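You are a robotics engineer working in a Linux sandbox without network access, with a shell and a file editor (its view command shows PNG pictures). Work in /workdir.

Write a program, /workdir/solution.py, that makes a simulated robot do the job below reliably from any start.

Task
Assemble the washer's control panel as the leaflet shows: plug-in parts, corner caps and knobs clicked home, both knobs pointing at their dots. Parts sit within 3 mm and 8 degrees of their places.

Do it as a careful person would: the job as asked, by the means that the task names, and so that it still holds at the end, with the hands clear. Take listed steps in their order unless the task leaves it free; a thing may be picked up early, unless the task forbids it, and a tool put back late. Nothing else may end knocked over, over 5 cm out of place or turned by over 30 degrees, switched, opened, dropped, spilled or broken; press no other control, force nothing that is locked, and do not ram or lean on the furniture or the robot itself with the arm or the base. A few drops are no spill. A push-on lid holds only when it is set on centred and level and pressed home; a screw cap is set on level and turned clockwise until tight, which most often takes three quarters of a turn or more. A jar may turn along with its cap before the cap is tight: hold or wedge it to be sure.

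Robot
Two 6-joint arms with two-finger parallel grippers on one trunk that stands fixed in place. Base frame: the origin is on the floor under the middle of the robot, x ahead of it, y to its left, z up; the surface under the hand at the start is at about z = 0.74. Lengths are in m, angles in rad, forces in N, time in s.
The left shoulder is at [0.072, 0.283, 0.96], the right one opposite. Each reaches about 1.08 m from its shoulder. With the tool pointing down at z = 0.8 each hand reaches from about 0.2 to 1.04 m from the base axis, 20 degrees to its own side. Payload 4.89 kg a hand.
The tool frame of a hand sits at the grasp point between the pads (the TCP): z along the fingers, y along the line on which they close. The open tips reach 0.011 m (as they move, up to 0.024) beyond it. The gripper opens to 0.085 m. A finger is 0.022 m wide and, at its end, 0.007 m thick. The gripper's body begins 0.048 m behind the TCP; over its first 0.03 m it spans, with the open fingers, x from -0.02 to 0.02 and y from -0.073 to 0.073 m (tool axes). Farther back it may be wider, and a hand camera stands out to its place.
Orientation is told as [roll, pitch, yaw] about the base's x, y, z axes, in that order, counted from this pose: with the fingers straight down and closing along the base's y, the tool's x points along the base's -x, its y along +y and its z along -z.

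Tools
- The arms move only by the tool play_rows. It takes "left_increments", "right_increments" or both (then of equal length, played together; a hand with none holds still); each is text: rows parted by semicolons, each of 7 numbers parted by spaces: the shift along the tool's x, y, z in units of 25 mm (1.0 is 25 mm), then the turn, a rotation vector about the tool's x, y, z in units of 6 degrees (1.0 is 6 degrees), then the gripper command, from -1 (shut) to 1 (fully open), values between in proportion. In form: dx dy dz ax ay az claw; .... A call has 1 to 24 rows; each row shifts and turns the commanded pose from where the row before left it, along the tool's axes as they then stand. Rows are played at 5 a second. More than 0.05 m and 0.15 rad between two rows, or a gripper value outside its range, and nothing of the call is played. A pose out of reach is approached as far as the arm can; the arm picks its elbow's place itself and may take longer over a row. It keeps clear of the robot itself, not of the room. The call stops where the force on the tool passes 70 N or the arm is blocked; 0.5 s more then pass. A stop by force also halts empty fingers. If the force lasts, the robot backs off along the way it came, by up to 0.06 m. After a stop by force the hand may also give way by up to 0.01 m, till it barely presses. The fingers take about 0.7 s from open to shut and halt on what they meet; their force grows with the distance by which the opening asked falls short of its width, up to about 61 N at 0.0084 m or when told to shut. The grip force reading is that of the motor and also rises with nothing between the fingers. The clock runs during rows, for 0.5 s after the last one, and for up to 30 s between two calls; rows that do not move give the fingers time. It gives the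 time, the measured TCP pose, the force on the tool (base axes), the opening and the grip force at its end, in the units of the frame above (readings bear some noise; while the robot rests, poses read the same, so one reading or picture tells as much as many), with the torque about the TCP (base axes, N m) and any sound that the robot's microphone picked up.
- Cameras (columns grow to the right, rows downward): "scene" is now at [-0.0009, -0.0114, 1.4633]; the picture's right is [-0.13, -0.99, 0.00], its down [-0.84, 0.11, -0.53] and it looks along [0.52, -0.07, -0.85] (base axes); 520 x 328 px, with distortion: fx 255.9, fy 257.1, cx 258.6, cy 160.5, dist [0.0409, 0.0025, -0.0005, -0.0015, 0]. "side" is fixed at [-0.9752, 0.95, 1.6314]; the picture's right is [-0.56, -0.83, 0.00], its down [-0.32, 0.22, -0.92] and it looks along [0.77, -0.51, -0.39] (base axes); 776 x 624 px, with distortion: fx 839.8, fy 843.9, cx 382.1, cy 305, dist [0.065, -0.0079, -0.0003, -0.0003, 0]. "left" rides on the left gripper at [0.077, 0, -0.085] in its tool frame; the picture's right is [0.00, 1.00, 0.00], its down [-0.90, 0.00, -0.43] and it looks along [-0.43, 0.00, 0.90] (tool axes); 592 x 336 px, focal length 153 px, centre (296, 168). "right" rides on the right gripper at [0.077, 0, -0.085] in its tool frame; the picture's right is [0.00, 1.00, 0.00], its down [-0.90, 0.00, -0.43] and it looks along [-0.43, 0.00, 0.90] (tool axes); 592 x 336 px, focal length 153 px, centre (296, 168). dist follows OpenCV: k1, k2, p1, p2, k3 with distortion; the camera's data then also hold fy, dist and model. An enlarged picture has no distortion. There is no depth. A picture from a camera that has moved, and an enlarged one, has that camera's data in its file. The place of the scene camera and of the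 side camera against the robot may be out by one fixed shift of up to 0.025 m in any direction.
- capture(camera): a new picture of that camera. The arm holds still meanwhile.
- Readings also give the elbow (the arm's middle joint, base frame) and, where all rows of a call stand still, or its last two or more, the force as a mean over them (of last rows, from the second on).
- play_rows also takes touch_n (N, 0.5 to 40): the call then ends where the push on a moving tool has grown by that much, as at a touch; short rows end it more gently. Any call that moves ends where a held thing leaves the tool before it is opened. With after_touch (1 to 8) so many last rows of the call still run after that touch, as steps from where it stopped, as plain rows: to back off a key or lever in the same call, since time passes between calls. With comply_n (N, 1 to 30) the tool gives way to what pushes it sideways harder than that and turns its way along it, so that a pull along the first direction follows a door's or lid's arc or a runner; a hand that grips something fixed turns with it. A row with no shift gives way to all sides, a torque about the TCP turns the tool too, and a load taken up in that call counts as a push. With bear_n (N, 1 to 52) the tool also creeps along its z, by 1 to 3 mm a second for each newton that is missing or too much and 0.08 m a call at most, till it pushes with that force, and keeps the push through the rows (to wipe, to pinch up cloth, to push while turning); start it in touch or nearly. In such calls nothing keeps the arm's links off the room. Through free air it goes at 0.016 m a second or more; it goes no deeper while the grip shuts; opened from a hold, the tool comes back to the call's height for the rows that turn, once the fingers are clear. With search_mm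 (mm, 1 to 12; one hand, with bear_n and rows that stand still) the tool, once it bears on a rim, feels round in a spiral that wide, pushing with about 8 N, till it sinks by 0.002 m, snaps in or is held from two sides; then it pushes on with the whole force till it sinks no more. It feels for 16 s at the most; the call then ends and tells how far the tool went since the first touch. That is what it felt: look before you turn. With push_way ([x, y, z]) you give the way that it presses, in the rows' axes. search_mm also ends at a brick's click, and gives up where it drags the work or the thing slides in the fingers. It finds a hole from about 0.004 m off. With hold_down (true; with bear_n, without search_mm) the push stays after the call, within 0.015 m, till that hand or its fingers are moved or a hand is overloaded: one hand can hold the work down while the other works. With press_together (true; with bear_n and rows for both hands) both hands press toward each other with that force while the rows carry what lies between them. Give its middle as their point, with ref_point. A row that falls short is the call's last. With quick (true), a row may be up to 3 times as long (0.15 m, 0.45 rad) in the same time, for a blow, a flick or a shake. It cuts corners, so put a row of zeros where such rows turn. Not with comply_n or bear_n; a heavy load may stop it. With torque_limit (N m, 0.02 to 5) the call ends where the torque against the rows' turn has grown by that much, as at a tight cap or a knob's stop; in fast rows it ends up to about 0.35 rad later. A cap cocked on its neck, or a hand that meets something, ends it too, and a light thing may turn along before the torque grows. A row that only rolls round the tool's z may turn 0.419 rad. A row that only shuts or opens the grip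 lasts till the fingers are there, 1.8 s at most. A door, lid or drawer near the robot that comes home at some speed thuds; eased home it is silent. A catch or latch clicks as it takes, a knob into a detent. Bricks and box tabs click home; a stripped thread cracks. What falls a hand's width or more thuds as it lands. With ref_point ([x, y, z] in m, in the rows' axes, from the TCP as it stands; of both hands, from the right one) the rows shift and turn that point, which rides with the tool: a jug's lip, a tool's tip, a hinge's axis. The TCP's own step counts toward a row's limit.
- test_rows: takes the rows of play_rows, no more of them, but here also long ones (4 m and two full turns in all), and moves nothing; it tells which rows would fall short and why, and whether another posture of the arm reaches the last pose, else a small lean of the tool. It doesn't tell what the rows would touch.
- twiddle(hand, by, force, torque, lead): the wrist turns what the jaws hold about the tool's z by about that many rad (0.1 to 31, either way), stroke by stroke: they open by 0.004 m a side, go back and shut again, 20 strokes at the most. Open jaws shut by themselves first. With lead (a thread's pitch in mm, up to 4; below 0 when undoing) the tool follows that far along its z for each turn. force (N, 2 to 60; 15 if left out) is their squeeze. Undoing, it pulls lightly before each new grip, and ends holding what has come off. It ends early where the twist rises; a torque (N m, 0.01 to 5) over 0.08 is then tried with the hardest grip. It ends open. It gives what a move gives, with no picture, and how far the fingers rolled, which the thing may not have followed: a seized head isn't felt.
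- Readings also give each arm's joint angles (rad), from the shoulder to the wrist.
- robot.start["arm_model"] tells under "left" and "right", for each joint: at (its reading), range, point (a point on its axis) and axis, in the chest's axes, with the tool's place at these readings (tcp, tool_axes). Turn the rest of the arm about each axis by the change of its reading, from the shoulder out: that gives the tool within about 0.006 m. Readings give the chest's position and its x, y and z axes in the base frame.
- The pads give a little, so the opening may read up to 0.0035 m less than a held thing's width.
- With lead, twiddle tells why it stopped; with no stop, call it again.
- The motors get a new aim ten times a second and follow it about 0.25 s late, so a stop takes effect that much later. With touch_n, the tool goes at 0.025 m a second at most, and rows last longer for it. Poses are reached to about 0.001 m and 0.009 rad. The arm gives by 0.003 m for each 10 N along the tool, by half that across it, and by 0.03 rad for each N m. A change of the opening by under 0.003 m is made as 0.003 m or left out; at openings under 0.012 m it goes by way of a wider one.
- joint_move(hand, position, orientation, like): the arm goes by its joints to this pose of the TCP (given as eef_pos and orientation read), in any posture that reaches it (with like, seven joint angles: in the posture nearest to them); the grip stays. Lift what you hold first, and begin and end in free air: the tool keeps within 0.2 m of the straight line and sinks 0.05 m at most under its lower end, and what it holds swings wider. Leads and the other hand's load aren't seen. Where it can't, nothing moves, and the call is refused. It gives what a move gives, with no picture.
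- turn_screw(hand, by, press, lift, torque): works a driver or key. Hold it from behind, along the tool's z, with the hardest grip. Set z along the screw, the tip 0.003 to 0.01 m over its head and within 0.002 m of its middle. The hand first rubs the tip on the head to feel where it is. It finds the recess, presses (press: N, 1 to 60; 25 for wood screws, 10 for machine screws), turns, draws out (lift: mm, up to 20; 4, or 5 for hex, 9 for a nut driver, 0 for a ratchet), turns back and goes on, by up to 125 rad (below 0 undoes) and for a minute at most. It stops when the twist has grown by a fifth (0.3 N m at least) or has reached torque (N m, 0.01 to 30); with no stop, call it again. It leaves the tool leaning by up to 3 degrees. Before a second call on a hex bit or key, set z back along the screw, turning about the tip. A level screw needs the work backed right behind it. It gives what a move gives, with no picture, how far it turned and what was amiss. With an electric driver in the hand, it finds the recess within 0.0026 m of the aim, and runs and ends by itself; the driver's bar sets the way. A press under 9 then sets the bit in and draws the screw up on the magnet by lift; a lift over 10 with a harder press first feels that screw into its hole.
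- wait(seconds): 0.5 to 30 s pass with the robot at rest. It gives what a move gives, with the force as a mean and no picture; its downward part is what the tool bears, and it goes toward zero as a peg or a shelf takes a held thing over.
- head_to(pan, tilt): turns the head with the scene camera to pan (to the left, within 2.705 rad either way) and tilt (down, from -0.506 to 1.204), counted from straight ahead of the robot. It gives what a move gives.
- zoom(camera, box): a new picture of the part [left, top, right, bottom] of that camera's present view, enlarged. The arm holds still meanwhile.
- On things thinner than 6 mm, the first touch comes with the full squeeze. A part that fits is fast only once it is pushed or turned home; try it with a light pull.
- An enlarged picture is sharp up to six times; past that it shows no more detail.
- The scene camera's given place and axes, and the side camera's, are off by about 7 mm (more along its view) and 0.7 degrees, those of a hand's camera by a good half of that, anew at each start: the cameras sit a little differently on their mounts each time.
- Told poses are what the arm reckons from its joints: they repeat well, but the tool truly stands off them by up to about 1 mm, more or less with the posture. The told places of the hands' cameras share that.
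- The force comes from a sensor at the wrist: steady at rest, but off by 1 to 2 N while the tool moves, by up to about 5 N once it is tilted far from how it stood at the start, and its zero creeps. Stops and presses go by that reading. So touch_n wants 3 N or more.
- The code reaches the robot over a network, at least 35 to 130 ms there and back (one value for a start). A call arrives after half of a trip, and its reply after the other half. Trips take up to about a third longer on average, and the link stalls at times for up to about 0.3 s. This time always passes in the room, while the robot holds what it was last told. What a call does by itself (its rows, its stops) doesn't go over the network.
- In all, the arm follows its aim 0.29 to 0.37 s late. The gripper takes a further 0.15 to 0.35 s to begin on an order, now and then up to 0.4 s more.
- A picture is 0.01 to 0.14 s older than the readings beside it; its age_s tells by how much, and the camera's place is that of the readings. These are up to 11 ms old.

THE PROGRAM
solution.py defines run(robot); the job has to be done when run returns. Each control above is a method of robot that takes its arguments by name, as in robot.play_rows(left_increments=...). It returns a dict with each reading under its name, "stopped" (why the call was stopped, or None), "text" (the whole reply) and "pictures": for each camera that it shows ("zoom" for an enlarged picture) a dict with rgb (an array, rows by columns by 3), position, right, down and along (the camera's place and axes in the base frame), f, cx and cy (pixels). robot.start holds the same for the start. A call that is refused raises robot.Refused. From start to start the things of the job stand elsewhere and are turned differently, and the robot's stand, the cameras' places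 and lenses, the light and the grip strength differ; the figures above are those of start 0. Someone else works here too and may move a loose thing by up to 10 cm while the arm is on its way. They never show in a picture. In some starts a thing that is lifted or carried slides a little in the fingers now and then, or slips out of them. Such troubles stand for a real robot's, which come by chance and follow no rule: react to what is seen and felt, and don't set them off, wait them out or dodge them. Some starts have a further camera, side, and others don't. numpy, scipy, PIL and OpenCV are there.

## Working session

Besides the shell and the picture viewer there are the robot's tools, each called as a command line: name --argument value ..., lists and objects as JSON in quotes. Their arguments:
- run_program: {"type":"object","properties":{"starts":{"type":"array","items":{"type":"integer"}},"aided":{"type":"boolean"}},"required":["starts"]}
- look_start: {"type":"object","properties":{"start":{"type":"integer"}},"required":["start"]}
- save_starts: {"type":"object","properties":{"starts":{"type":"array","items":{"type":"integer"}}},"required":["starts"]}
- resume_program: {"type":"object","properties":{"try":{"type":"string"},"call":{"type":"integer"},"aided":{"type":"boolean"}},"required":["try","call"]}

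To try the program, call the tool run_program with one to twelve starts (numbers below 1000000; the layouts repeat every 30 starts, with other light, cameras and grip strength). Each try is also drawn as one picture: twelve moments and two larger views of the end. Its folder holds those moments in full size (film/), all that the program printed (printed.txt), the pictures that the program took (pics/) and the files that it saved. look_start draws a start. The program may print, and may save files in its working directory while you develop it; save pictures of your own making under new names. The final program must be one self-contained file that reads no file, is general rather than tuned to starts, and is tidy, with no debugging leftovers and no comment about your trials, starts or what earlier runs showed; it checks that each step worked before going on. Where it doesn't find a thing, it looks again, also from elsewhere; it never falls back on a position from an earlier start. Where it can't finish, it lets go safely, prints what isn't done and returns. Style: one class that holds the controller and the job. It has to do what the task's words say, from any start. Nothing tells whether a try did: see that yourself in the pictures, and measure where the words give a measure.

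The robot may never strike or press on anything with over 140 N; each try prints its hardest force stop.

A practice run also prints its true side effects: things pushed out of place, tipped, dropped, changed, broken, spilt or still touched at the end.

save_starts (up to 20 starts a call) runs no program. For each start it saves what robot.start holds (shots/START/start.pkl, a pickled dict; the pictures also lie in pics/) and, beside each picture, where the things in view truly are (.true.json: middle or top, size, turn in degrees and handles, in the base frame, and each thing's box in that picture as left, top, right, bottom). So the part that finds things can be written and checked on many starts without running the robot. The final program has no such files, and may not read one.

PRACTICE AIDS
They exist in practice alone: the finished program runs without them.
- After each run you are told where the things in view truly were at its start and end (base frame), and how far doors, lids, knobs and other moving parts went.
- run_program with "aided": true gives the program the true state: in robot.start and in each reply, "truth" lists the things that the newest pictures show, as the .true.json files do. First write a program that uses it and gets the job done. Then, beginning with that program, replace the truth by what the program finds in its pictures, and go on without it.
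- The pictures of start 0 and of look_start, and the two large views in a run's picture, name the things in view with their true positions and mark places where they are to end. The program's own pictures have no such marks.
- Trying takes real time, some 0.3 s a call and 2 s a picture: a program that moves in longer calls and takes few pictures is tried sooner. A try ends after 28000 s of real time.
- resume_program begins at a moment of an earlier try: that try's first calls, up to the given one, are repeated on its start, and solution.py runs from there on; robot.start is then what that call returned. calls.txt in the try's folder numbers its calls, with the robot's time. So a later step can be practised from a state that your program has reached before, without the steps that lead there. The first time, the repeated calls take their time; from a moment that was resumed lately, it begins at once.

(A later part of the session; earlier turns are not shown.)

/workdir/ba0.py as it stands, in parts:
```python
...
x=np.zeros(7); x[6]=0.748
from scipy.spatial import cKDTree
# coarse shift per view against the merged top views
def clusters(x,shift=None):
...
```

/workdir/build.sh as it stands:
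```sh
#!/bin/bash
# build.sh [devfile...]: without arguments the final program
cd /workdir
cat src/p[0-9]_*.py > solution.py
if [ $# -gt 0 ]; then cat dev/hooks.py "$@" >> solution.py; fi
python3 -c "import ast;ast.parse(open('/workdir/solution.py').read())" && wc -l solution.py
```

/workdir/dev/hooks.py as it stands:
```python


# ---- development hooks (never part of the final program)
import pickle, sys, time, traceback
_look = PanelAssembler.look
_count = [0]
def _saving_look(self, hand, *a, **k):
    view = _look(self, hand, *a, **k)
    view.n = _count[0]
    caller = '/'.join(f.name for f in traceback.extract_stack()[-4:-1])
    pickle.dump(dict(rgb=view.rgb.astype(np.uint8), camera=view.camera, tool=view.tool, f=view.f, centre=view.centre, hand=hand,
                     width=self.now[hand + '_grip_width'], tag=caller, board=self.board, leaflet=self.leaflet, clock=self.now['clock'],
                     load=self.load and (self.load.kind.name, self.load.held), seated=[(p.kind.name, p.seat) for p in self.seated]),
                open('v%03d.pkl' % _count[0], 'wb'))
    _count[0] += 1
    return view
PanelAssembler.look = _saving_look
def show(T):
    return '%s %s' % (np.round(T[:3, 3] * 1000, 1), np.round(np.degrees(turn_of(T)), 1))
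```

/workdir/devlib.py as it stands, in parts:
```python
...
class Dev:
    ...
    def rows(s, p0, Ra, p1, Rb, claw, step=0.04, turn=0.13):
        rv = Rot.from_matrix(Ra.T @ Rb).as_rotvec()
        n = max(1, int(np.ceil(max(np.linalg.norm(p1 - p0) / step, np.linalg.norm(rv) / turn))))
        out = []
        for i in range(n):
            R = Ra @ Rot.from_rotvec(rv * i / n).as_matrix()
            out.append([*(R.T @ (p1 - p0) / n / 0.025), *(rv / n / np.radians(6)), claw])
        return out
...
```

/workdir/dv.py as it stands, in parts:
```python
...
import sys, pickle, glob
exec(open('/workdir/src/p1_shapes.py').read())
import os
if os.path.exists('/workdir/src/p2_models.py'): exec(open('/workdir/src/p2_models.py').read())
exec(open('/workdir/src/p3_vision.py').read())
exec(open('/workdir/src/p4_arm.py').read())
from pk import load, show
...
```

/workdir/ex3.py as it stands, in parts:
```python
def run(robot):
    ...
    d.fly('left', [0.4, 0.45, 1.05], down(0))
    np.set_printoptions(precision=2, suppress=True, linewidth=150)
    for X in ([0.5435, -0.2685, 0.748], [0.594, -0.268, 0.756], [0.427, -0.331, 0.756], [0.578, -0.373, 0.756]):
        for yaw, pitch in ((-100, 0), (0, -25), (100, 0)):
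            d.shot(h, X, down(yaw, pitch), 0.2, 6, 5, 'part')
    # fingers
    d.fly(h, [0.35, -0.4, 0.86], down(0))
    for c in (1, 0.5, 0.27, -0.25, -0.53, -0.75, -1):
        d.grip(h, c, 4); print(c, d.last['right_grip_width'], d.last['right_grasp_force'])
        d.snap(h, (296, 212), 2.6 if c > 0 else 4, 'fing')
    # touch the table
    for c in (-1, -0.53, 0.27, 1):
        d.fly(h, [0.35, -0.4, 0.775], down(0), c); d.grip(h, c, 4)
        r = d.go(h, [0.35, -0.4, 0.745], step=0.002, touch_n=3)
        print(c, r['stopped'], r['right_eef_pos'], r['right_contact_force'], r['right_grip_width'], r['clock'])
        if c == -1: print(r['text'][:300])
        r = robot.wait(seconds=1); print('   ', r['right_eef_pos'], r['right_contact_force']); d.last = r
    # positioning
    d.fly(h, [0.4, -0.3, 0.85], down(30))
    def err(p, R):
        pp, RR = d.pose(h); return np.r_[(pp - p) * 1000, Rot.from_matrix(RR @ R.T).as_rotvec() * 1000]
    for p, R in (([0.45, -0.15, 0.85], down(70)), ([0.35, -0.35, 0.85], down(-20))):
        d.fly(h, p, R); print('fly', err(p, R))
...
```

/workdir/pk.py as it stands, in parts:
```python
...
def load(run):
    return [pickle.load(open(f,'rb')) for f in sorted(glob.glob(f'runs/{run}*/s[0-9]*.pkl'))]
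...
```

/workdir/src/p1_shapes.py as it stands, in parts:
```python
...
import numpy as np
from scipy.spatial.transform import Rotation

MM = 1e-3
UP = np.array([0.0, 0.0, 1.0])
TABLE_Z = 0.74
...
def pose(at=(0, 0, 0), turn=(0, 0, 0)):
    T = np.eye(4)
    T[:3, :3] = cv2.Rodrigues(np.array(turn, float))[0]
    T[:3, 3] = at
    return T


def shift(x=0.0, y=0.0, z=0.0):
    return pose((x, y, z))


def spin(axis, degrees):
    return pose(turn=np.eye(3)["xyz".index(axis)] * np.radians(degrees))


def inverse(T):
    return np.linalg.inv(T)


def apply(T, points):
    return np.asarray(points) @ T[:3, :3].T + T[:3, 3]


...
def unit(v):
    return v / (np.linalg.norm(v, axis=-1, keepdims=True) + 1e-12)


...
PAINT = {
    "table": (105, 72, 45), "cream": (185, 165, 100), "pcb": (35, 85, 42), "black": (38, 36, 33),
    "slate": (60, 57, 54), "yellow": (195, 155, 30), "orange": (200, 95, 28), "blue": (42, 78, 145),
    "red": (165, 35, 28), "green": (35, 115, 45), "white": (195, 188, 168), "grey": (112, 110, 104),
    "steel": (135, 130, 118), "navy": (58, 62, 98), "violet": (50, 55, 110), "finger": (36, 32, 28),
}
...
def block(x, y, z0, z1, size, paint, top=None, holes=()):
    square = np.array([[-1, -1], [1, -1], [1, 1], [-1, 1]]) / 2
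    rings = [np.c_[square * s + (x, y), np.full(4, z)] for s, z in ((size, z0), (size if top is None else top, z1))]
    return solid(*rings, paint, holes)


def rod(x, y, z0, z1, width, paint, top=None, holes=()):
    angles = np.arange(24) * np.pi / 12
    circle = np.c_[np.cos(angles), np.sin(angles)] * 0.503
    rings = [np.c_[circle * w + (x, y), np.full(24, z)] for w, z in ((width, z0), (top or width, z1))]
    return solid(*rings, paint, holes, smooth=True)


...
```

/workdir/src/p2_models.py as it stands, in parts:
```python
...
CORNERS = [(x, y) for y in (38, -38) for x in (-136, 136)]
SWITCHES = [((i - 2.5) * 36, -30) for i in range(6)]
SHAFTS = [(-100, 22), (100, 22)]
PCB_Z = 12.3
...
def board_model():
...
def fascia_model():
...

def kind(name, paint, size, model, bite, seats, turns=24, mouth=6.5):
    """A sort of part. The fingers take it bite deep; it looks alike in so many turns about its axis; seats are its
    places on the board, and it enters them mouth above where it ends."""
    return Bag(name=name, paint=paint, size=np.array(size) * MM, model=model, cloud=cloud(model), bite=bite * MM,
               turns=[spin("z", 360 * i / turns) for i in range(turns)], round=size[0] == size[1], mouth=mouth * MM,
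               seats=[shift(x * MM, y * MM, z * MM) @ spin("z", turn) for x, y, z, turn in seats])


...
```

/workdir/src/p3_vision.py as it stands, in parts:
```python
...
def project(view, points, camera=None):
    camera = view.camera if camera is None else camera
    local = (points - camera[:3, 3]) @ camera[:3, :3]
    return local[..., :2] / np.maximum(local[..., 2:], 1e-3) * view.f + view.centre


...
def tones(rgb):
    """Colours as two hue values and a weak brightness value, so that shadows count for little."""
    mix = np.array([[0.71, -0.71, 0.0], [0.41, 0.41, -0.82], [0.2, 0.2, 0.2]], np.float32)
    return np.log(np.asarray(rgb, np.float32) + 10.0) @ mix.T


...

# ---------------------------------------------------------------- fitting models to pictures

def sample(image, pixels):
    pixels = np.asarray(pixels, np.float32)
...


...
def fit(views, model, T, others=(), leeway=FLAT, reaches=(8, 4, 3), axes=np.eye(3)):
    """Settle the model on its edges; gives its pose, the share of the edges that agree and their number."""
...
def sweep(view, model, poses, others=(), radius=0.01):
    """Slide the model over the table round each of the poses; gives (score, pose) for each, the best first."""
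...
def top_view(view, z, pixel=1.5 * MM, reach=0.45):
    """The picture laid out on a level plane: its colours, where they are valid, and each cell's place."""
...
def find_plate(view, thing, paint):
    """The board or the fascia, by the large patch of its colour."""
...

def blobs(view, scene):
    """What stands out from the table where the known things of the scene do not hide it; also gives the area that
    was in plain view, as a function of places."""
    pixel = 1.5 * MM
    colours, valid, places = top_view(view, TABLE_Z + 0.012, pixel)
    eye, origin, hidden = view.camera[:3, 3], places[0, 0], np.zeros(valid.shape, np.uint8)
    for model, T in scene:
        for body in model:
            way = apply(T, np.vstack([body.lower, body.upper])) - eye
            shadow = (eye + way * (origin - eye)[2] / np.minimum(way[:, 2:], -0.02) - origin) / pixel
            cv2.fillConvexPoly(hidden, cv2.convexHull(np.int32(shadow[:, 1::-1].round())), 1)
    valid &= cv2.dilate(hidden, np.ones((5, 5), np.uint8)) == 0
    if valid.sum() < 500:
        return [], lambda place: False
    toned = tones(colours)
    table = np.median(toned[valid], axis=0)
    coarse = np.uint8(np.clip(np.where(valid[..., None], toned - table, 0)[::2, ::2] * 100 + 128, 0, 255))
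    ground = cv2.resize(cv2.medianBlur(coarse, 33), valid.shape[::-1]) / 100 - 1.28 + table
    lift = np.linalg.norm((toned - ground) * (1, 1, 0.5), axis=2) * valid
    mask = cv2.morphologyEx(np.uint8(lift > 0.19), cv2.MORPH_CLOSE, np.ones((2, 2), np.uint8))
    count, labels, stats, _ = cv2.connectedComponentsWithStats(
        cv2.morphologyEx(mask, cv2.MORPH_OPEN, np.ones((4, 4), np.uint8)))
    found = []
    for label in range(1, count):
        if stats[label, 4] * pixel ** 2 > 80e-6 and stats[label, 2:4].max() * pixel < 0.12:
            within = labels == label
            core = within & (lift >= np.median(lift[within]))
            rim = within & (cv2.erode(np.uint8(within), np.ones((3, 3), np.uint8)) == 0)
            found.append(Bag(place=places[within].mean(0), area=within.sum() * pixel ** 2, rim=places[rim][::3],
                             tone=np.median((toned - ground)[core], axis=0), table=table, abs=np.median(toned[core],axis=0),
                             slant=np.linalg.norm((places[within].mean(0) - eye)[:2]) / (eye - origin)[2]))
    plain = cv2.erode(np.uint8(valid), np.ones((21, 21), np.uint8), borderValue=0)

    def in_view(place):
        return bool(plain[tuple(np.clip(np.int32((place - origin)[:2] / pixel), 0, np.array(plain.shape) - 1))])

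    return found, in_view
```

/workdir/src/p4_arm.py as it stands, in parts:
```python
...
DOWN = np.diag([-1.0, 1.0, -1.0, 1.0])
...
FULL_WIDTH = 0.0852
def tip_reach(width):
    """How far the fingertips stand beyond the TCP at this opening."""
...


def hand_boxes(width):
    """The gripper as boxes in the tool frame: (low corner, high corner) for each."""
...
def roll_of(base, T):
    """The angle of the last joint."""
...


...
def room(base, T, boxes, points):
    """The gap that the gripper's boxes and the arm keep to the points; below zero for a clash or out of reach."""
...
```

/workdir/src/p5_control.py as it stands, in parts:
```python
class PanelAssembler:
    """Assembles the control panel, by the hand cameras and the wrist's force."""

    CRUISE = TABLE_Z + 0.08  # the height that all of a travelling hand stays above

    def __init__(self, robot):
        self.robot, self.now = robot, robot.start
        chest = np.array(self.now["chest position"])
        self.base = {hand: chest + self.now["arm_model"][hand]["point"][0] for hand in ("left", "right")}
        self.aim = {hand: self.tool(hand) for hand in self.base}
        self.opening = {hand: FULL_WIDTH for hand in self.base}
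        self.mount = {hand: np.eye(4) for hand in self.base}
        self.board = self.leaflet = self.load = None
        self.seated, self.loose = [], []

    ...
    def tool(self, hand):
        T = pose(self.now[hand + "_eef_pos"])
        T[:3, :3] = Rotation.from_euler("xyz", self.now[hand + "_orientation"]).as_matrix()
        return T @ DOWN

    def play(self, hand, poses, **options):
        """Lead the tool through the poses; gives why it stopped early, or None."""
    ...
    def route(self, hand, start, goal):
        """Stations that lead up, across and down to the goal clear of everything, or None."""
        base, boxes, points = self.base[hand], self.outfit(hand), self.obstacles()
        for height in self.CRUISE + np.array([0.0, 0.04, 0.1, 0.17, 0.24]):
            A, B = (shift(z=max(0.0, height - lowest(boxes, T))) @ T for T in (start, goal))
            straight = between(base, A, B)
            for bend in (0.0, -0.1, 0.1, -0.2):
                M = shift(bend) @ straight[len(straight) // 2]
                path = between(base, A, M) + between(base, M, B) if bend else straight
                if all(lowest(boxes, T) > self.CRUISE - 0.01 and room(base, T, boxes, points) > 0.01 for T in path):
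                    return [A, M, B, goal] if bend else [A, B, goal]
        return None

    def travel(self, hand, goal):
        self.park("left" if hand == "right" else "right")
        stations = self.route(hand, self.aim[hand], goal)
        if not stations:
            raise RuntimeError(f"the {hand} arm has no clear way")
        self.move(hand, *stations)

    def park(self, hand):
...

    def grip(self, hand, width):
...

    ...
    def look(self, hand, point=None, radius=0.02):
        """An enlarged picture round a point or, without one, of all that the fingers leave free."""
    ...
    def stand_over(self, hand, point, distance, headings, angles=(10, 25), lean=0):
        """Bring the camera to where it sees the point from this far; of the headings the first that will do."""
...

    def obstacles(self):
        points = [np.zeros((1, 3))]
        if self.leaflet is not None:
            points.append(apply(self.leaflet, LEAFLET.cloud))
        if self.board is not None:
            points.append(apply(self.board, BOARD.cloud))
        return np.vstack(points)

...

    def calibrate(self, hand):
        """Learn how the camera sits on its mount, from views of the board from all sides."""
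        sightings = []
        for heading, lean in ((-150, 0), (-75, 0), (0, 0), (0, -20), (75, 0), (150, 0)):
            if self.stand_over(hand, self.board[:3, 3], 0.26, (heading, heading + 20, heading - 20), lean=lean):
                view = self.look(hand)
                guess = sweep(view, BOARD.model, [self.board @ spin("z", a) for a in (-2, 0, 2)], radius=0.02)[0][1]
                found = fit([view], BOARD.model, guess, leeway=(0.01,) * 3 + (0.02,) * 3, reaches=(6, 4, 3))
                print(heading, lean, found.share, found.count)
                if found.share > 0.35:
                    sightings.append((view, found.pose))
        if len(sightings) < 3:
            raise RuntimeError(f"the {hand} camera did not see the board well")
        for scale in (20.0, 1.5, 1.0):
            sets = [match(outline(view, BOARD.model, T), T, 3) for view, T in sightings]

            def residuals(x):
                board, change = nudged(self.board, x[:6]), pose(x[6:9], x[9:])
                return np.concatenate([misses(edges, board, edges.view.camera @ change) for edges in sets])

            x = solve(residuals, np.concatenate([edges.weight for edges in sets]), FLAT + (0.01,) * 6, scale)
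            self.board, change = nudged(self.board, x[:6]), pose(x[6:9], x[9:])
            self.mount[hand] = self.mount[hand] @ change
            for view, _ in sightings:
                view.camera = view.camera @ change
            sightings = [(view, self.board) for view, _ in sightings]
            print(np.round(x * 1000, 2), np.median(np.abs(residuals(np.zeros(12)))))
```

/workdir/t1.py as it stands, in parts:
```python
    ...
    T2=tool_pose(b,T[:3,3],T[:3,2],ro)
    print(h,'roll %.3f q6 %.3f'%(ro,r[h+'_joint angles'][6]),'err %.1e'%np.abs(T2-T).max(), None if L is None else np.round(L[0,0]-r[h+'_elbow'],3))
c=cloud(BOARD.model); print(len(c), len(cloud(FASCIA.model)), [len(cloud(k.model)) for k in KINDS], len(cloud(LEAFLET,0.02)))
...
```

View /workdir/v/a.png

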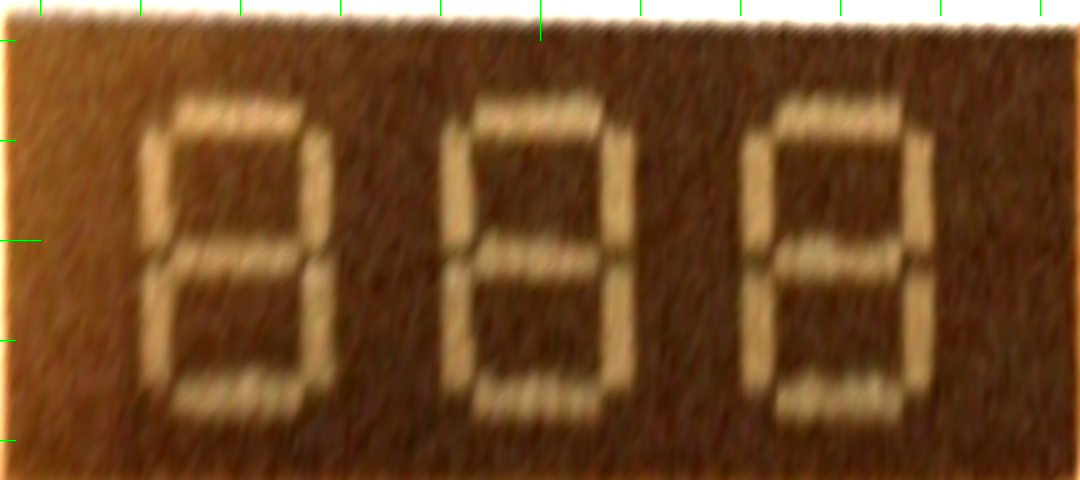

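```bash
cd /workdir && python3 - <<'E'
s=open('src/p1_shapes.py').read()
s=s.replace('"table": (105, 72, 45)','"table": (101, 75, 50)').replace('"blue": (42, 78, 145)','"blue": (48, 80, 140)').replace('"red": (165, 35, 28), "green": (35, 115, 45)','"red": (160, 42, 32), "green": (48, 100, 48)').replace('"yellow": (195, 155, 30)','"yellow": (185, 150, 32)').replace('"orange": (200, 95, 28)','"orange": (190, 93, 31)').replace('"black": (38, 36, 33)','"black": (42, 40, 37)')
open('src/p1_shapes.py','w').write(s)

s=open('src/p2_models.py').read()
i=s.index('def kind(')
s=s[:i]+'''def kind(name, paint, size, model, bite, seats, turns=12, mouth=6.5, marks=None):
    """A sort of part. The fingers take it bite deep, and it looks alike in so many turns about its axis. It meets its
    seats on the board mouth above where it ends. marks are the light and the dark points that tell its top."""
    return Bag(name=name, paint=paint, size=np.array(size) * MM, round=size[0] == size[1], model=model,
               cloud=cloud(model), bite=bite * MM, mouth=mouth * MM,
               turns=[spin("z", 360 * i / turns) for i in range(turns)],
               marks=marks and [np.array([(x, y, size[2]) for x in xs for y in ys]) * MM for xs, ys in marks],
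               seats=[shift(x * MM, y * MM, z * MM) @ spin("z", turn) for x, y, z, turn in seats])


def plug_in(name, paint, size, label, bite, x, y, turn=0):
    foot, height = np.array(size[:2]), size[2]
    model = [block(0, 0, 0, 2, foot - 2.4, paint, foot), block(0, 0, 2, height, foot, paint)]
    if label:
        model.append(block(0, 0, height, height + 0.1, label, "white"))
        marks = [((-4, -2, 0, 2, 4), (-1.5, 0, 1.5)), ((-8.3, 8.3), (-1.5, 0, 1.5))]
    else:
        marks = [((-19, -11, -4, 4, 11, 19), (-4, -3, 3, 4)), ((-15, -7.5, 0, 7.5, 15), (-4, -3, 3, 4))]
    return kind(name, paint, size, model, bite, [(x, y, PCB_Z, turn)], turns=2, marks=marks)


def button(name, paint, places):
    model = [rod(0, 0, 0, 3, 21, paint), rod(0, 0, 3, 31, 16, paint), rod(0, 0, 31, 33, 16, paint, 12.5)]
    return kind(name, paint, (16, 16, 33), model, 14, [(x, y, 18, 0) for x, y in places], mouth=15)


def fixture(model, spacing):
    return Bag(model=model, cloud=cloud(model, spacing))


BOARD = fixture(board_model(), 8 * MM)
LEAFLET = fixture([block(0, 140, 0, 255, (421, 280), "white", (421, 2))], 15 * MM)
BACKDROP = cloud([block(0, 0, 0, 600, (1, 1800), "white")], 40 * MM)
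FASCIA = kind("fascia", "navy", (90, 12, 20), fascia_model(), 12, [(0, 0, 40, 0)], turns=1, mouth=17)
BUZZER = [rod(0, 0, 0, 17.8, 18, "black"), rod(0, 0, 17.8, 19, 18, "black", 16.3), rod(0, 0, 19, 19.1, 4, "grey")]
CAP = [rod(0, 0, 0, 14, 16, "grey"), rod(0, 0, 14, 16, 16, "grey", 12.7)]
KNOB = [rod(0, 0, 0, 16, 31, "white"), rod(0, 0, 16, 18, 31, "white", 27), block(0, 7.8, 18, 18.1, (2.7, 11.7), "red")]
KINDS = [  # in the leaflet's order
    plug_in("yellow relay", "yellow", (20, 17, 22), (12, 10.5), 12, -122, -6, 90),
    plug_in("orange relay", "orange", (20, 17, 22), (12, 10.5), 12, 62, 24),
    plug_in("blue relay", "blue", (20, 17, 22), (12, 10.5), 12, -62, 24),
    kind("buzzer", "black", (18, 18, 19), BUZZER, 10, [(122, -6, PCB_Z, 0)],
         marks=[((-0.5, 0.5), (-0.5, 0.5)), ((-4, 4), (-4, 4))]),
    plug_in("fuse", "red", (22, 11, 22), (13.2, 6.6), 12, 80, -4),
    plug_in("display", "black", (54, 24, 31), None, 16, 0, 28),
    button("red button", "red", SWITCHES[:1]),
    button("white button", "white", SWITCHES[1:5]),
    button("green button", "green", SWITCHES[5:]),
    FASCIA,
    kind("corner cap", "grey", (16, 16, 16), CAP, 11, [(x, y, 44, 0) for x, y in CORNERS], mouth=13),
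    kind("knob", "white", (31, 31, 18), KNOB, 13, [(x, y, 44.2, 0) for x, y in SHAFTS], turns=1, mouth=11.3),
]


def middle_of(part, T):
    return apply(T, (0, 0, part.size[2] / 2))


def resting(part, T, spot):
    """The part turned as T is, lying on the table with its middle over the spot."""
    T = shift(*(np.r_[spot[:2], 0] - middle_of(part, T))) @ T
    return shift(z=TABLE_Z - apply(T, part.cloud)[:, 2].min()) @ T
'''
open('src/p2_models.py','w').write(s)

s=open('src/p3_vision.py').read()
i=s.index('def blobs(')
s=s[:i]+'''def blobs(view, scene):
    """What stands out from the table where the things of the scene do not hide it, and a test of whether a place
    was in plain view."""
    pixel = 1.5 * MM
    colours, valid, places = top_view(view, TABLE_Z + 0.012, pixel)
    eye, origin, hidden = view.camera[:3, 3], places[0, 0], np.zeros(valid.shape, np.uint8)
    for model, T in scene:
        for body in model:
            way = apply(T, np.vstack([body.lower, body.upper])) - eye
            shadow = (eye + way * (origin - eye)[2] / np.minimum(way[:, 2:], -0.02) - origin) / pixel
            cv2.fillConvexPoly(hidden, cv2.convexHull(np.int32(shadow[:, 1::-1].round())), 1)
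    plain = cv2.erode(np.uint8(valid), np.ones((25, 25), np.uint8), borderValue=0) & (1 - hidden)
    plain &= np.linalg.norm((places - eye)[..., :2], axis=2) < 0.72 * (eye - origin)[2]
    valid &= cv2.dilate(hidden, np.ones((5, 5), np.uint8)) == 0

    def in_view(place):
        return bool(plain[tuple(np.clip(np.int32((place - origin)[:2] / pixel), 0, np.array(plain.shape) - 1))])

    if valid.sum() < 500:
        return [], lambda place: False
    toned = tones(colours)
    toned -= np.median(toned[valid], axis=0)
    coarse = np.uint8(np.clip((toned * valid[..., None])[::2, ::2] * 100 + 128, 0, 255))
    ground = cv2.resize(cv2.medianBlur(coarse, 33), valid.shape[::-1]) / 100 - 1.28
    contrast = np.linalg.norm((toned - ground) * (1, 1, 0.5), axis=2) * valid
    mask = cv2.morphologyEx(np.uint8(contrast > 0.19), cv2.MORPH_CLOSE, np.ones((3, 3), np.uint8))
    count, labels, stats, _ = cv2.connectedComponentsWithStats(
        cv2.morphologyEx(mask, cv2.MORPH_OPEN, np.ones((3, 3), np.uint8)))
    found = []
    for label in range(1, count):
        if stats[label, 4] * pixel ** 2 > 90e-6 and stats[label, 2:4].max() * pixel < 0.12:
            within = labels == label
            core = within & (contrast >= np.median(contrast[within]))
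            rim = places[within & (cv2.erode(np.uint8(within), np.ones((3, 3), np.uint8)) == 0)][::3]
            found.append(Bag(place=places[within].mean(0), area=within.sum() * pixel ** 2,
                             tone=np.median(toned[core], axis=0) + tones(PAINT["table"]),
                             cloud=np.vstack([rim + z * UP for z in (-0.008, 0.006, 0.02)])))
    return [blob for blob in found if in_view(blob.place)], in_view


def unlikeness(blob, part):
    """How far a blob's colour and size are from a part's."""
    length, width, height = part.size
    area = length * (width + height) * (0.59 if part.round else 0.78)
    own = tones(PAINT[part.paint])
    leeway = 0.1 + 0.1 * np.linalg.norm(own[:2])
    return np.linalg.norm(np.r_[(blob.tone - own) / (leeway, leeway, 0.2), np.log(blob.area / area) / 0.35])


def postures(view, part, place, others):
    """The ways in which the part may be resting at this place, the best fit first."""
    sides = [spin("x", 0), spin("x", 180), spin("x", 90)] + ([] if part.round else [spin("y", 90)])
    fits = []
    for side in sides:
        standing = abs(side[2, 2]) > 0.5
        span_of_turns = 360 / len(part.turns) if standing else 360
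        headings = [0] if span_of_turns < 45 else np.arange(0, span_of_turns, 10)
        guesses = sweep(view, part.model, [resting(part, spin("z", a) @ side, place) for a in headings], others, 0.014)
        tried = []
        for score, guess in guesses[:8]:
            if score > 0.6 * guesses[0][0] and all(np.trace(T[:3, :3].T @ guess[:3, :3]) < 2.7 for T in tried):
                tried.append(guess)
                fits.append(settle(view, part, guess, others))
    return sorted(fits, key=lambda found: -found.share)


def settle(view, part, T, others):
    """Fit a part that rests on the table near the pose T."""
    leeway = (0.01, 0.01, 0.2 * MM, 0, 0, 0.2 if len(part.turns) < 12 or abs(T[2, 2]) < 0.5 else 0)
    return fit([view], part.model, T, others, leeway, (9, 5, 3))


def faces(view, part, T):
    """Whether the camera has a good view of the part's top."""
    return unit(view.camera[:3, 3] - apply(T, (0, 0, part.size[2]))) @ T[:3, 2] > 0.38


def marked(view, part, T):
    """How much lighter the marks on the part's top look than the ground between them."""
    light, dark = (np.median(tones(sample(view.smooth, project(view, apply(T, p))))[:, 2]) for p in part.marks)
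    return light - dark
'''
open('src/p3_vision.py','w').write(s)

s=open('src/p4_arm.py').read()
s+='''

def grasps(part, T, tipping):
    """Ways to take a part that rests at T: from above or, tipping, at a slant that lets the hand give it a quarter
    turn towards upright. Each has the tool's pose, the width between the fingers and the part's turn afterwards."""
    level = T[:3, 0] if abs(T[2, 0]) < 0.5 else T[:3, 2]
    spot = shift(*middle_of(part, T)[:2], TABLE_Z) @ spin("z", np.degrees(np.arctan2(level[1], level[0])))
    drum = part.round and abs(T[2, 2]) > 0.5
    found = []
    for heading in range(0, 360, 30 if drum else 90):
        F = spot @ spin("z", heading)
        length, width, height = part.size if drum else np.abs(F[:3, :3].T @ T[:3, :3]).round() @ part.size
        back = shift(z=-tip_reach(min(width, FULL_WIDTH)))
        if width > 0.06 or (part.round and abs(F[:3, 1] @ T[:3, 2]) > 0.5):
            continue
        if not tipping:
            found.append(Bag(tool=F @ shift(z=max(height - part.bite, 3 * MM)) @ DOWN @ back, width=width, after=T))
        elif T[2, 2] < -0.5 or F[:3, 0] @ T[:3, 2] > 0.5:
            for slant, roll in ((55, 0), (48, 0), (35, 180)):
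                sine, cosine = np.sin(np.radians(slant)), np.cos(np.radians(slant))
                tip = shift(max(0.011 * cosine + 3 * MM - length / 2, -3 * MM), 0,
                            max(0.011 * sine + 3 * MM, height / 2 - 3 * MM))
                found.append(Bag(tool=F @ tip @ spin("y", slant) @ DOWN @ spin("z", roll) @ back, width=width,
                                 after=F @ spin("y", -90) @ inverse(F) @ T))
    return found
'''
open('src/p4_arm.py','w').write(s)

s=open('src/p5_control.py').read()
i=s.index('    def obstacles(self):'); j=s.index('    def calibrate(')
s=s[:i]+'''    def scene(self):
        """The models of the things whose poses are known."""
        placed = [(BOARD, self.board), (LEAFLET, self.leaflet), (FASCIA, self.fascia)]
        placed += [(done.kind, self.board @ done.seat) for done in self.seated]
        return [(thing, T) for thing, T in placed if T is not None]

    def models(self):
        return [(thing.model, T) for thing, T in self.scene()]

    def obstacles(self):
        points = [np.zeros((1, 3))] + [apply(T, thing.cloud) for thing, T in self.scene()]
        if self.leaflet is not None:
            points.append(BACKDROP + (self.leaflet[0, 3] + 0.22, 0, TABLE_Z))
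        return np.vstack(points + [blob.cloud for blob in self.loose])

    def hands_for(self, place):
        """Both hands, the one better placed for it first."""
        def strain(hand):
            away = np.linalg.norm((place - self.base[hand])[:2])
            return away + 10 * max(0.34 - away, 0.0) - 0.1 * (hand == self.active)
        return sorted(self.base, key=strain)

    def overlook(self, place, height=0.42):
        """Bring a camera over the place, looking away from the robot as that shows no glare; gives its hand."""
        for hand in self.hands_for(place):
            if self.stand_over(hand, place, height, (0, -30, 30, -60, 60, -100, 100), angles=(12, 24, 33)):
                return hand
        return None

    def find_board(self):
        for x, y in ((0.52, 0.0), (0.78, 0.0), (0.35, 0.0), (0.55, -0.3), (0.55, 0.3)):
            hand = self.overlook(np.array([x, y, TABLE_Z]), 0.45)
            found = hand and find_plate(self.look(hand), BOARD, "pcb")
            if found and found.share > 0.4:
                self.board = found.pose
                return
        raise RuntimeError("the control board was not found")

    def find_leaflet(self):
        for beyond, aside in ((0.15, 0.0), (0.22, -0.15), (0.22, 0.15)):
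            place = self.board[:3, 3] + (beyond, aside, 0)
            hand = self.overlook(place, 0.47)
            found = hand and find_leaflet(self.look(hand), place + (0.05, 0, 0))
            if found and found.share > 0.55 and found.count > 45:
                self.leaflet, self.cruise = found.pose, TABLE_Z + 0.08
                return
        self.cruise = TABLE_Z + 0.08

'''+s[j:]
s=s.replace("    CRUISE = TABLE_Z + 0.08  # the height that all of a travelling hand stays above\n\n","").replace("self.CRUISE","self.cruise")
s=s.replace("""        self.board = self.leaflet = self.load = None
""","""        self.cruise = TABLE_Z + 0.27  # the height that all of a travelling hand stays above
        self.board = self.leaflet = self.fascia = self.load = self.active = None
""")
s=s.replace("""        self.park("left" if hand == "right" else "right")
""","""        self.park("left" if hand == "right" else "right")
        self.active = hand
""")
s=s.replace("""                print(heading, lean, found.share, found.count)
""","").replace("""            print(np.round(x * 1000, 2), np.median(np.abs(residuals(np.zeros(12)))))
""","")
s=s.replace("for heading, lean in ((-150, 0), (-75, 0), (0, 0), (0, -20), (75, 0), (150, 0)):","for heading, lean in ((-150, 0), (-75, 0), (0, -20), (75, 0), (150, 0)):")
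s+='''
    def scan(self, hand):
        """Bring what is known of the loose things up to date, as far as the camera sees from here."""
        view = self.look(hand)
        if self.fascia is None and not any(done.kind is FASCIA for done in self.seated):
            found = find_plate(view, FASCIA, "navy")
            self.fascia = found.pose if found.share > 0.55 else None
        seen, in_view = blobs(view, [view.fingers, *self.models()])
        self.loose = seen + [old for old in self.loose if not in_view(old.place)
                             and all(np.linalg.norm(old.place - new.place) > 0.015 for new in seen)]

    def survey(self, rows=(-0.2, 0.08), columns=(-0.37, 0.0, 0.37)):
        order = 1 if self.active == "right" else -1
        for index, aside in enumerate(columns[::order]):
            for beyond in rows[::(-1) ** index]:
                hand = self.overlook(self.board[:3, 3] + (beyond, aside, 0))
                if hand:
                    self.scan(hand)
'''
open('src/p5_control.py','w').write(s)
E
cat > src/p6_job.py <<'E'

    # ------------------------------------------------------------ finding a part

    def likeliest(self, part, refuted):
        """The blob that is most like the part."""
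        def doubt(blob):
            return unlikeness(blob, part) + 3 * sum(np.linalg.norm(blob.place - place) < 0.015 for place in refuted)
        best = min(self.loose, key=doubt, default=None)
        return best if best and doubt(best) < 4.5 else None

    def find(self, part):
        """The pose in which a part of this kind rests on the table, seen from close by."""
        refuted = []
        for searches in ({}, dict(rows=(-0.3, -0.05, 0.2), columns=(-0.55, -0.18, 0.18, 0.55)), None):
            for _ in range(4):
                expected = self.likeliest(part, refuted)
                hand = expected and self.overlook(expected.place, 0.22)
                if not hand:
                    break
                self.scan(hand)
                blob = self.likeliest(part, refuted)
                if blob and np.linalg.norm(blob.place - expected.place) < 0.04:
                    T = self.examine(hand, part, blob.place)
                    if T is not None:
                        self.loose = [other for other in self.loose if other is not blob]
                        return T
                    refuted.append(blob.place)
            if searches is not None:
                self.survey(**searches)
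        raise RuntimeError("it was not found")

    def examine(self, hand, part, place):
        """How the part rests at this place; None if what is there does not look like it."""
        views = [self.look(hand, place, 0.02 + part.size.max() / 2)]
        fits = postures(views[0], part, place, self.models())
        log('examine', part.name, views[0].n, [(round(float(f.share), 2), np.round(f.pose[:3, 2], 1).tolist()) for f in fits])
        fits = [found for found in fits if found.share > max(0.4, 0.7 * fits[0].share)]
        for found in fits:
            if not part.marks:
                return found.pose
            if found.pose[2, 2] < -0.5:
                continue
            view = next((view for view in views if faces(view, part, found.pose)), None)
            heading = np.degrees(np.arctan2(*-found.pose[1::-1, 2]))
            if not view and self.stand_over(hand, middle_of(part, found.pose), 0.2, heading + np.array([0, 25, -25]),
                                            angles=(33,)):
                view = self.look(hand, middle_of(part, found.pose), 0.02 + part.size.max() / 2)
                views.append(view)
            if view:
                again = settle(view, part, found.pose, self.models())
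                log('  mark', view.n, round(float(again.share), 2), round(float(marked(view, part, again.pose)), 3))
                if again.share > 0.35 and marked(view, part, again.pose) > 0.08:
                    return again.pose
        return next((found.pose for found in fits[:2] if found.pose[2, 2] < -0.5), None)

    # ------------------------------------------------------------ planning

    def ease(self, hand, tool, width, points):
        """How well a hand can stand at this pose with this opening; below zero if it cannot."""
        near = points[np.linalg.norm(points - tool[:3, 3], axis=1) < 0.6]
        gap = room(self.base[hand], tool, hand_boxes(width), near)
        if gap < 1.5 * MM:
            return -1.0
        return min(gap, 7 * MM) + (3 - abs(roll_of(self.base[hand], tool))) * 0.2 * MM

    def transfer(self, part, T, tipping, goals):
        """The easiest way to take the part from T to one of the goals, which are given for each grasp; or None."""
        best, points = None, self.obstacles()
        for rank, hand in enumerate(self.hands_for(T[:3, 3])):
            for grasp in grasps(part, T, tipping):
                held = inverse(grasp.tool) @ T
                first = self.ease(hand, grasp.tool, grasp.width + 0.014, points)
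                for goal, cost in goals(grasp) if first > 0 else ():
                    cost += rank * 2 * MM + grasp.width / 50
                    if best and first + min(first, 7.6 * MM) - cost <= best.score:
                        continue
                    last = self.ease(hand, goal @ inverse(held), grasp.width + 0.007, points)
                    score = min(first, last) + (first + last) / 2 - cost
                    if last > 0 and (not best or score > best.score):
                        best = Bag(hand=hand, kind=part, start=T, held=held, width=grasp.width, goal=goal, score=score)
        return best

    def free_spots(self, near, seat):
        """Clear places on the table, from which an arm can also reach the seat; the nearest first."""
        known = [apply(T, thing.cloud) for thing, T in self.scene() if thing is not LEAFLET] + [near]
        known += [blob.place for blob in self.loose
                  if any(unlikeness(blob, part) < 1.6 for part in KINDS if part.paint not in ("black", "grey"))]
        hull = cv2.convexHull(np.float32(np.vstack(known)[:, :2]))
        line = np.arange(-0.5, 0.5, 0.02)
        spots = np.array([near[:2] + (x, y) for x in line for y in line])
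        spots = spots[[cv2.pointPolygonTest(hull, tuple(spot), True) > -0.01 for spot in spots]]
        clear = cKDTree(self.obstacles()[:, :2]).query(spots)[0]
        chosen = []
        for i in np.argsort(np.linalg.norm(spots - near[:2], axis=1) - 6 * np.minimum(clear, 0.07)):
            reach = [np.linalg.norm([spots[i], seat[:2]] - base[:2], axis=1) for base in self.base.values()]
            if clear[i] > 0.04 and any(0.36 < spot < 0.82 and far < 0.895 for spot, far in reach) and all(
                    np.linalg.norm(spots[i] - spot) > 0.05 for spot in chosen):
                chosen.append(spots[i])
        return chosen[:12]

    def plan(self, part, T, seat):
        """The next move of a part: into its seat if it stands upright, else a quarter turn on the table, and where
        neither can be done from where it is, to a better place."""
        target = self.board @ seat
        if T[2, 2] > 0.5:
            move = self.transfer(part, T, False, lambda grasp: [(target @ turn, 0.0) for turn in part.turns])
            if move:
                move.seat = inverse(self.board) @ move.goal
                return move
        spots = self.free_spots(middle_of(part, T), target[:3, 3])

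        def on_table(grasp):
            return [(resting(part, spin("z", heading) @ grasp.after, spot), rank * 0.3 * MM)
                    for rank, spot in enumerate(spots) for heading in range(0, 360, 30)]

        move = T[2, 2] < 0.5 and self.transfer(part, T, True, on_table)
        if not move:
            points = self.obstacles()
            goals = [(goal, cost) for goal, cost in on_table(Bag(after=T))
                     if np.linalg.norm((goal - T)[:3]) > 0.03 and any(
                         self.ease(hand, grasp.tool, grasp.width + 0.014, points) > 6 * MM
                         for grasp in grasps(part, goal, T[2, 2] < 0.5) for hand in self.base)]
            move = self.transfer(part, T, False, lambda grasp: goals)
        if not move:
            raise RuntimeError("no arm can take it from where it is")
        move.seat = None
        return move

    # ------------------------------------------------------------ handling

    def lower(self, hand, depth, force=4.0):
        """Sink straight down by this much at most; says whether the hand touched something."""
        start = self.aim[hand]
        count = int(np.ceil(depth / 0.004))
        stopped = self.play(hand, [shift(z=-depth * (i + 1) / count) @ start for i in range(count)], touch_n=force)
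        if stopped:
            self.aim[hand] = shift(z=self.tool(hand)[2, 3] - start[2, 3]) @ start
        return bool(stopped)

    def pick(self, move):
        """Take the part, after a last look from just above it."""
        hand, part = move.hand, move.kind
        self.opening[hand] = move.width + 0.014
        above = shift(z=0.035)
        self.travel(hand, above @ move.start @ inverse(move.held))
        view = self.look(hand, middle_of(part, move.start), 0.012 + part.size.max() / 2)
        found = settle(view, part, move.start, self.models())
        log('pick', view.n, round(float(found.share), 2), found.count, show(inverse(move.start) @ found.pose))
        if found.share < 0.35:
            raise RuntimeError("it is no longer where it was")
        self.move(hand, above @ found.pose @ inverse(move.held))
        if self.lower(hand, 0.035):
            raise RuntimeError("the fingers met something on their way down")
        move.held = inverse(self.tool(hand)) @ found.pose
        move.held[1, 3] -= middle_of(part, move.held)[1]
        width = self.grip(hand, 0.0)
        log('gripped', width, self.now[hand + '_grasp_force'], self.now[hand + '_contact_force'])
        if not -4.5 * MM < width - move.width < 2 * MM:
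            raise RuntimeError("the fingers did not close on it")
        self.load = move

    def let_go(self, by=0.007):
        hand, self.load, width = self.load.hand, None, self.load.width
        self.grip(hand, width + by)

    def put_down(self):
        move = self.load
        self.travel(move.hand, shift(z=0.02) @ move.goal @ inverse(move.held))
        touched = self.lower(move.hand, 0.024, 3.0)
        log('put', touched, show(inverse(move.goal) @ self.tool(move.hand) @ move.held), self.now[move.hand + '_grip_width'], self.now[move.hand + '_contact_force'])
        if not touched:
            raise RuntimeError("it did not meet the table")
        self.let_go(0.01)
        self.move(move.hand, shift(z=0.04) @ self.aim[move.hand])
        place = middle_of(move.kind, move.goal)
        self.loose.append(Bag(place=place, cloud=apply(move.goal, move.kind.cloud), tone=tones(PAINT[move.kind.paint]),
                              area=usual_area(move.kind)))

    def sight_board(self, hand):
        """Measure the board afresh."""
        view = self.look(hand)
        others = [(done.kind.model, self.board @ done.seat) for done in self.seated]
        others += [(self.load.kind.model, view.tool @ self.load.held)] if self.load else []
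        found = fit([view], BOARD.model, self.board, others, (0.01, 0.01, 0.1 * MM, 0.001, 0.001, 0.1), (6, 3, 3))
        log('board', view.n, round(float(found.share), 2), found.count, show(inverse(self.board) @ found.pose))
        if found.share < 0.35:
            raise RuntimeError("the board is no longer where it was")
        return found.pose

    def sight_load(self):
        """Measure how the part sits in the fingers."""
        move = self.load
        view = self.look(move.hand, middle_of(move.kind, self.tool(move.hand) @ move.held), 0.008 + move.kind.size.max() / 2)
        found = fit([view], move.kind.model, view.tool @ move.held, self.models(),
                    (0.003, 0.001, 0.3 * MM, 0.005, 0.02, 0.02), (12, 6, 3), view.tool[:3, :3])
        log('load', view.n, round(float(found.share), 2), found.count, show(inverse(view.tool) @ found.pose @ inverse(move.held)))
        return inverse(view.tool) @ found.pose
E
python3 - <<'E'
s=open('/workdir/src/p3_vision.py').read()
s=s.replace('''def unlikeness(blob, part):
    """How far a blob's colour and size are from a part's."""
    length, width, height = part.size
    area = length * (width + height) * (0.59 if part.round else 0.78)
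    own = tones(PAINT[part.paint])
    leeway = 0.1 + 0.1 * np.linalg.norm(own[:2])
    return np.linalg.norm(np.r_[(blob.tone - own) / (leeway, leeway, 0.2), np.log(blob.area / area) / 0.35])
''','''def usual_area(part):
    length, width, height = part.size
    return length * (width + height) * (0.59 if part.round else 0.78)


def unlikeness(blob, part):
    """How far a blob's colour and size are from a part's."""
    own = tones(PAINT[part.paint])
    leeway = 0.1 + 0.1 * np.linalg.norm(own[:2])
    return np.hypot(np.linalg.norm((blob.tone - own) / (leeway, leeway, 0.2)), np.log(blob.area / usual_area(part)) / 0.35)
''')
open('/workdir/src/p3_vision.py','w').write(s)
s=open('/workdir/src/p1_shapes.py').read()
s=s.replace("from scipy.spatial.transform","from scipy.spatial import cKDTree\nfrom scipy.spatial.transform")
open('/workdir/src/p1_shapes.py','w').write(s)
s=open('/workdir/dev/hooks.py').read()
s+='''_job = [None]
_init = PanelAssembler.__init__
def _init2(self, robot):
    _job[0] = self; _init(self, robot)
PanelAssembler.__init__ = _init2
def log(*a):
    with open('log.txt', 'a') as f: print('%6.1f' % _job[0].now['clock'], *a, file=f)
'''
open('/workdir/dev/hooks.py','w').write(s)
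E
cat > dev/r2.py <<'E'
def brief(job, hand):
    n = job.now
    extra = {k: v for k, v in n.items() if not k.startswith(('left', 'right', 'chest', 'head', 'pictures', 'text', 'clock'))}
    extra.update({k: v for k, v in n.items() if k.startswith(hand) and k[len(hand):] not in ('_eef_pos', '_orientation', '_contact_force', '_torque', '_grip_width', '_grasp_force', '_joint angles', '_elbow')})
    return 'F', n[hand + '_contact_force'], 'w', n[hand + '_grip_width'], extra
def insert(job):
    move = job.load; hand = move.hand
    def goal(): return job.board @ move.seat @ inverse(move.held)
    job.travel(hand, shift(z=max(job.cruise - (job.board @ move.seat)[2, 3], 0.04)) @ goal())
    job.board = job.sight_board(hand)
    move.held = job.sight_load()
    job.move(hand, shift(z=move.kind.mouth + 0.01) @ goal())
    def where(): return show(inverse(job.board @ move.seat) @ job.tool(hand) @ move.held)
    log('hover', where(), *brief(job, hand))
    job.sight_load()
    t = job.lower(hand, move.kind.mouth + 0.012)
    log('lowered', t, where(), *brief(job, hand))
    for force in (8, 16, 30, 45):
        job.play(hand, [job.aim[hand]] * 4, bear_n=force)
        log('bear', force, where(), *brief(job, hand))
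    if move.kind is KINDS[0]: log(job.now['text'])
    job.sight_load()
    job.aim[hand][2, 3] = job.tool(hand)[2, 3]
    job.let_go()
    log('open', where(), *brief(job, hand))
    job.move(hand, shift(z=0.04) @ job.aim[hand])
    view = job.look(hand, (job.board @ move.seat)[:3, 3], 0.035)
    found = fit([view], move.kind.model, job.board @ move.seat, job.models(), (0.001, 0.001, 0.005, 0.02, 0.02, 0.05))
    log('seen', view.n, found.share, show(inverse(job.board @ move.seat) @ found.pose))
    job.seated.append(Bag(kind=move.kind, seat=move.seat))
def run(robot):
    job = PanelAssembler(robot)
    job.find_board(); job.find_leaflet()
    for hand in ('right', 'left'):
        job.calibrate(hand); log(hand, 'board', show(job.board), 'mount', show(job.mount[hand]))
    job.survey()
    log('fascia', show(job.fascia), 'leaflet', show(job.leaflet))
    for b in job.loose: log('  blob', np.round(b.place[:2], 3), *min((round(unlikeness(b, k), 1), k.name) for k in KINDS if k is not FASCIA))
    for part in KINDS[:8]:
        for seat in part.seats[:1]:
            for attempt in range(4):
                try:
                    T = job.find(part)
                    t = time.time(); move = job.plan(part, T, seat)
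                    log('plan', part.name, move.hand, show(T), '->', show(move.goal), 'score %.1f' % (move.score * 1000), 'w', move.width, 'cpu %.1f' % (time.time() - t))
                    job.pick(move)
                    if move.seat is None: job.put_down()
                    else: insert(job); break
                except RuntimeError as e:
                    log('TROUBLE', e); print(e); return
E
./build.sh dev/r2.py
```

```text
1147 solution.py
```

run_program --starts '[0]'

```text
start 0: the program ran to its end; ended at 238 s after 137 calls; force stops 0; side effects: none; picture: runs/009_start0/film.png
truly, at the start (base frame, m): control board middle [0.504, -0.045, 0.768], turned -91.0 degrees; power button middle [0.594, -0.268, 0.756], turned -103.0 degrees; programme button middle [0.602, 0.034, 0.756], turned -78.0 degrees; programme button middle [0.578, -0.373, 0.756], turned -45.0 degrees; programme button middle [0.62, -0.2, 0.756], turned -17.0 degrees; programme button middle [0.527, -0.422, 0.756], turned 124.0 degrees; start button middle [0.427, -0.331, 0.756], turned -76.0 degrees; panel fascia middle [0.341, -0.045, 0.75], turned -95.0 degrees; motor relay middle [0.61, 0.086, 0.748], turned 37.0 degrees; pump relay middle [0.471, 0.145, 0.748], turned -48.0 degrees; valve relay middle [0.294, 0.195, 0.748], turned -111.0 degrees; fuse carrier middle [0.582, 0.283, 0.745], turned -140.0 degrees; display module middle [0.582, 0.216, 0.752], turned 115.0 degrees; round buzzer middle [0.673, 0.228, 0.749], turned -39.0 degrees; corner cap middle [0.651, 0.023, 0.748], turned 37.0 degrees; corner cap middle [0.495, 0.195, 0.748], turned 87.0 degrees
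truly, at the end (base frame, m): control board middle [0.503, -0.045, 0.768], turned -91.0 degrees; power button middle [0.594, -0.268, 0.756], turned -103.0 degrees; programme button middle [0.602, 0.034, 0.756], turned -78.0 degrees; programme button middle [0.578, -0.373, 0.756], turned -45.0 degrees; programme button middle [0.62, -0.2, 0.756], turned -17.0 degrees; programme button middle [0.527, -0.422, 0.756], turned 124.0 degrees; start button middle [0.427, -0.331, 0.756], turned -76.0 degrees; panel fascia middle [0.341, -0.045, 0.75], turned -95.0 degrees; motor relay middle [0.61, 0.086, 0.748], turned 37.0 degrees; pump relay middle [0.526, -0.108, 0.763], turned -91.0 degrees; valve relay middle [0.499, 0.076, 0.764], turned -91.0 degrees; fuse carrier middle [0.582, 0.283, 0.745], turned -140.0 degrees; display module middle [0.582, 0.216, 0.752], turned 115.0 degrees; round buzzer middle [0.673, 0.228, 0.749], turned -39.0 degrees; corner cap middle [0.651, 0.023, 0.748], turned 37.0 degrees; corner cap middle [0.495, 0.195, 0.748], turned 87.0 degrees
the left arm did not get there (it fell short)
```

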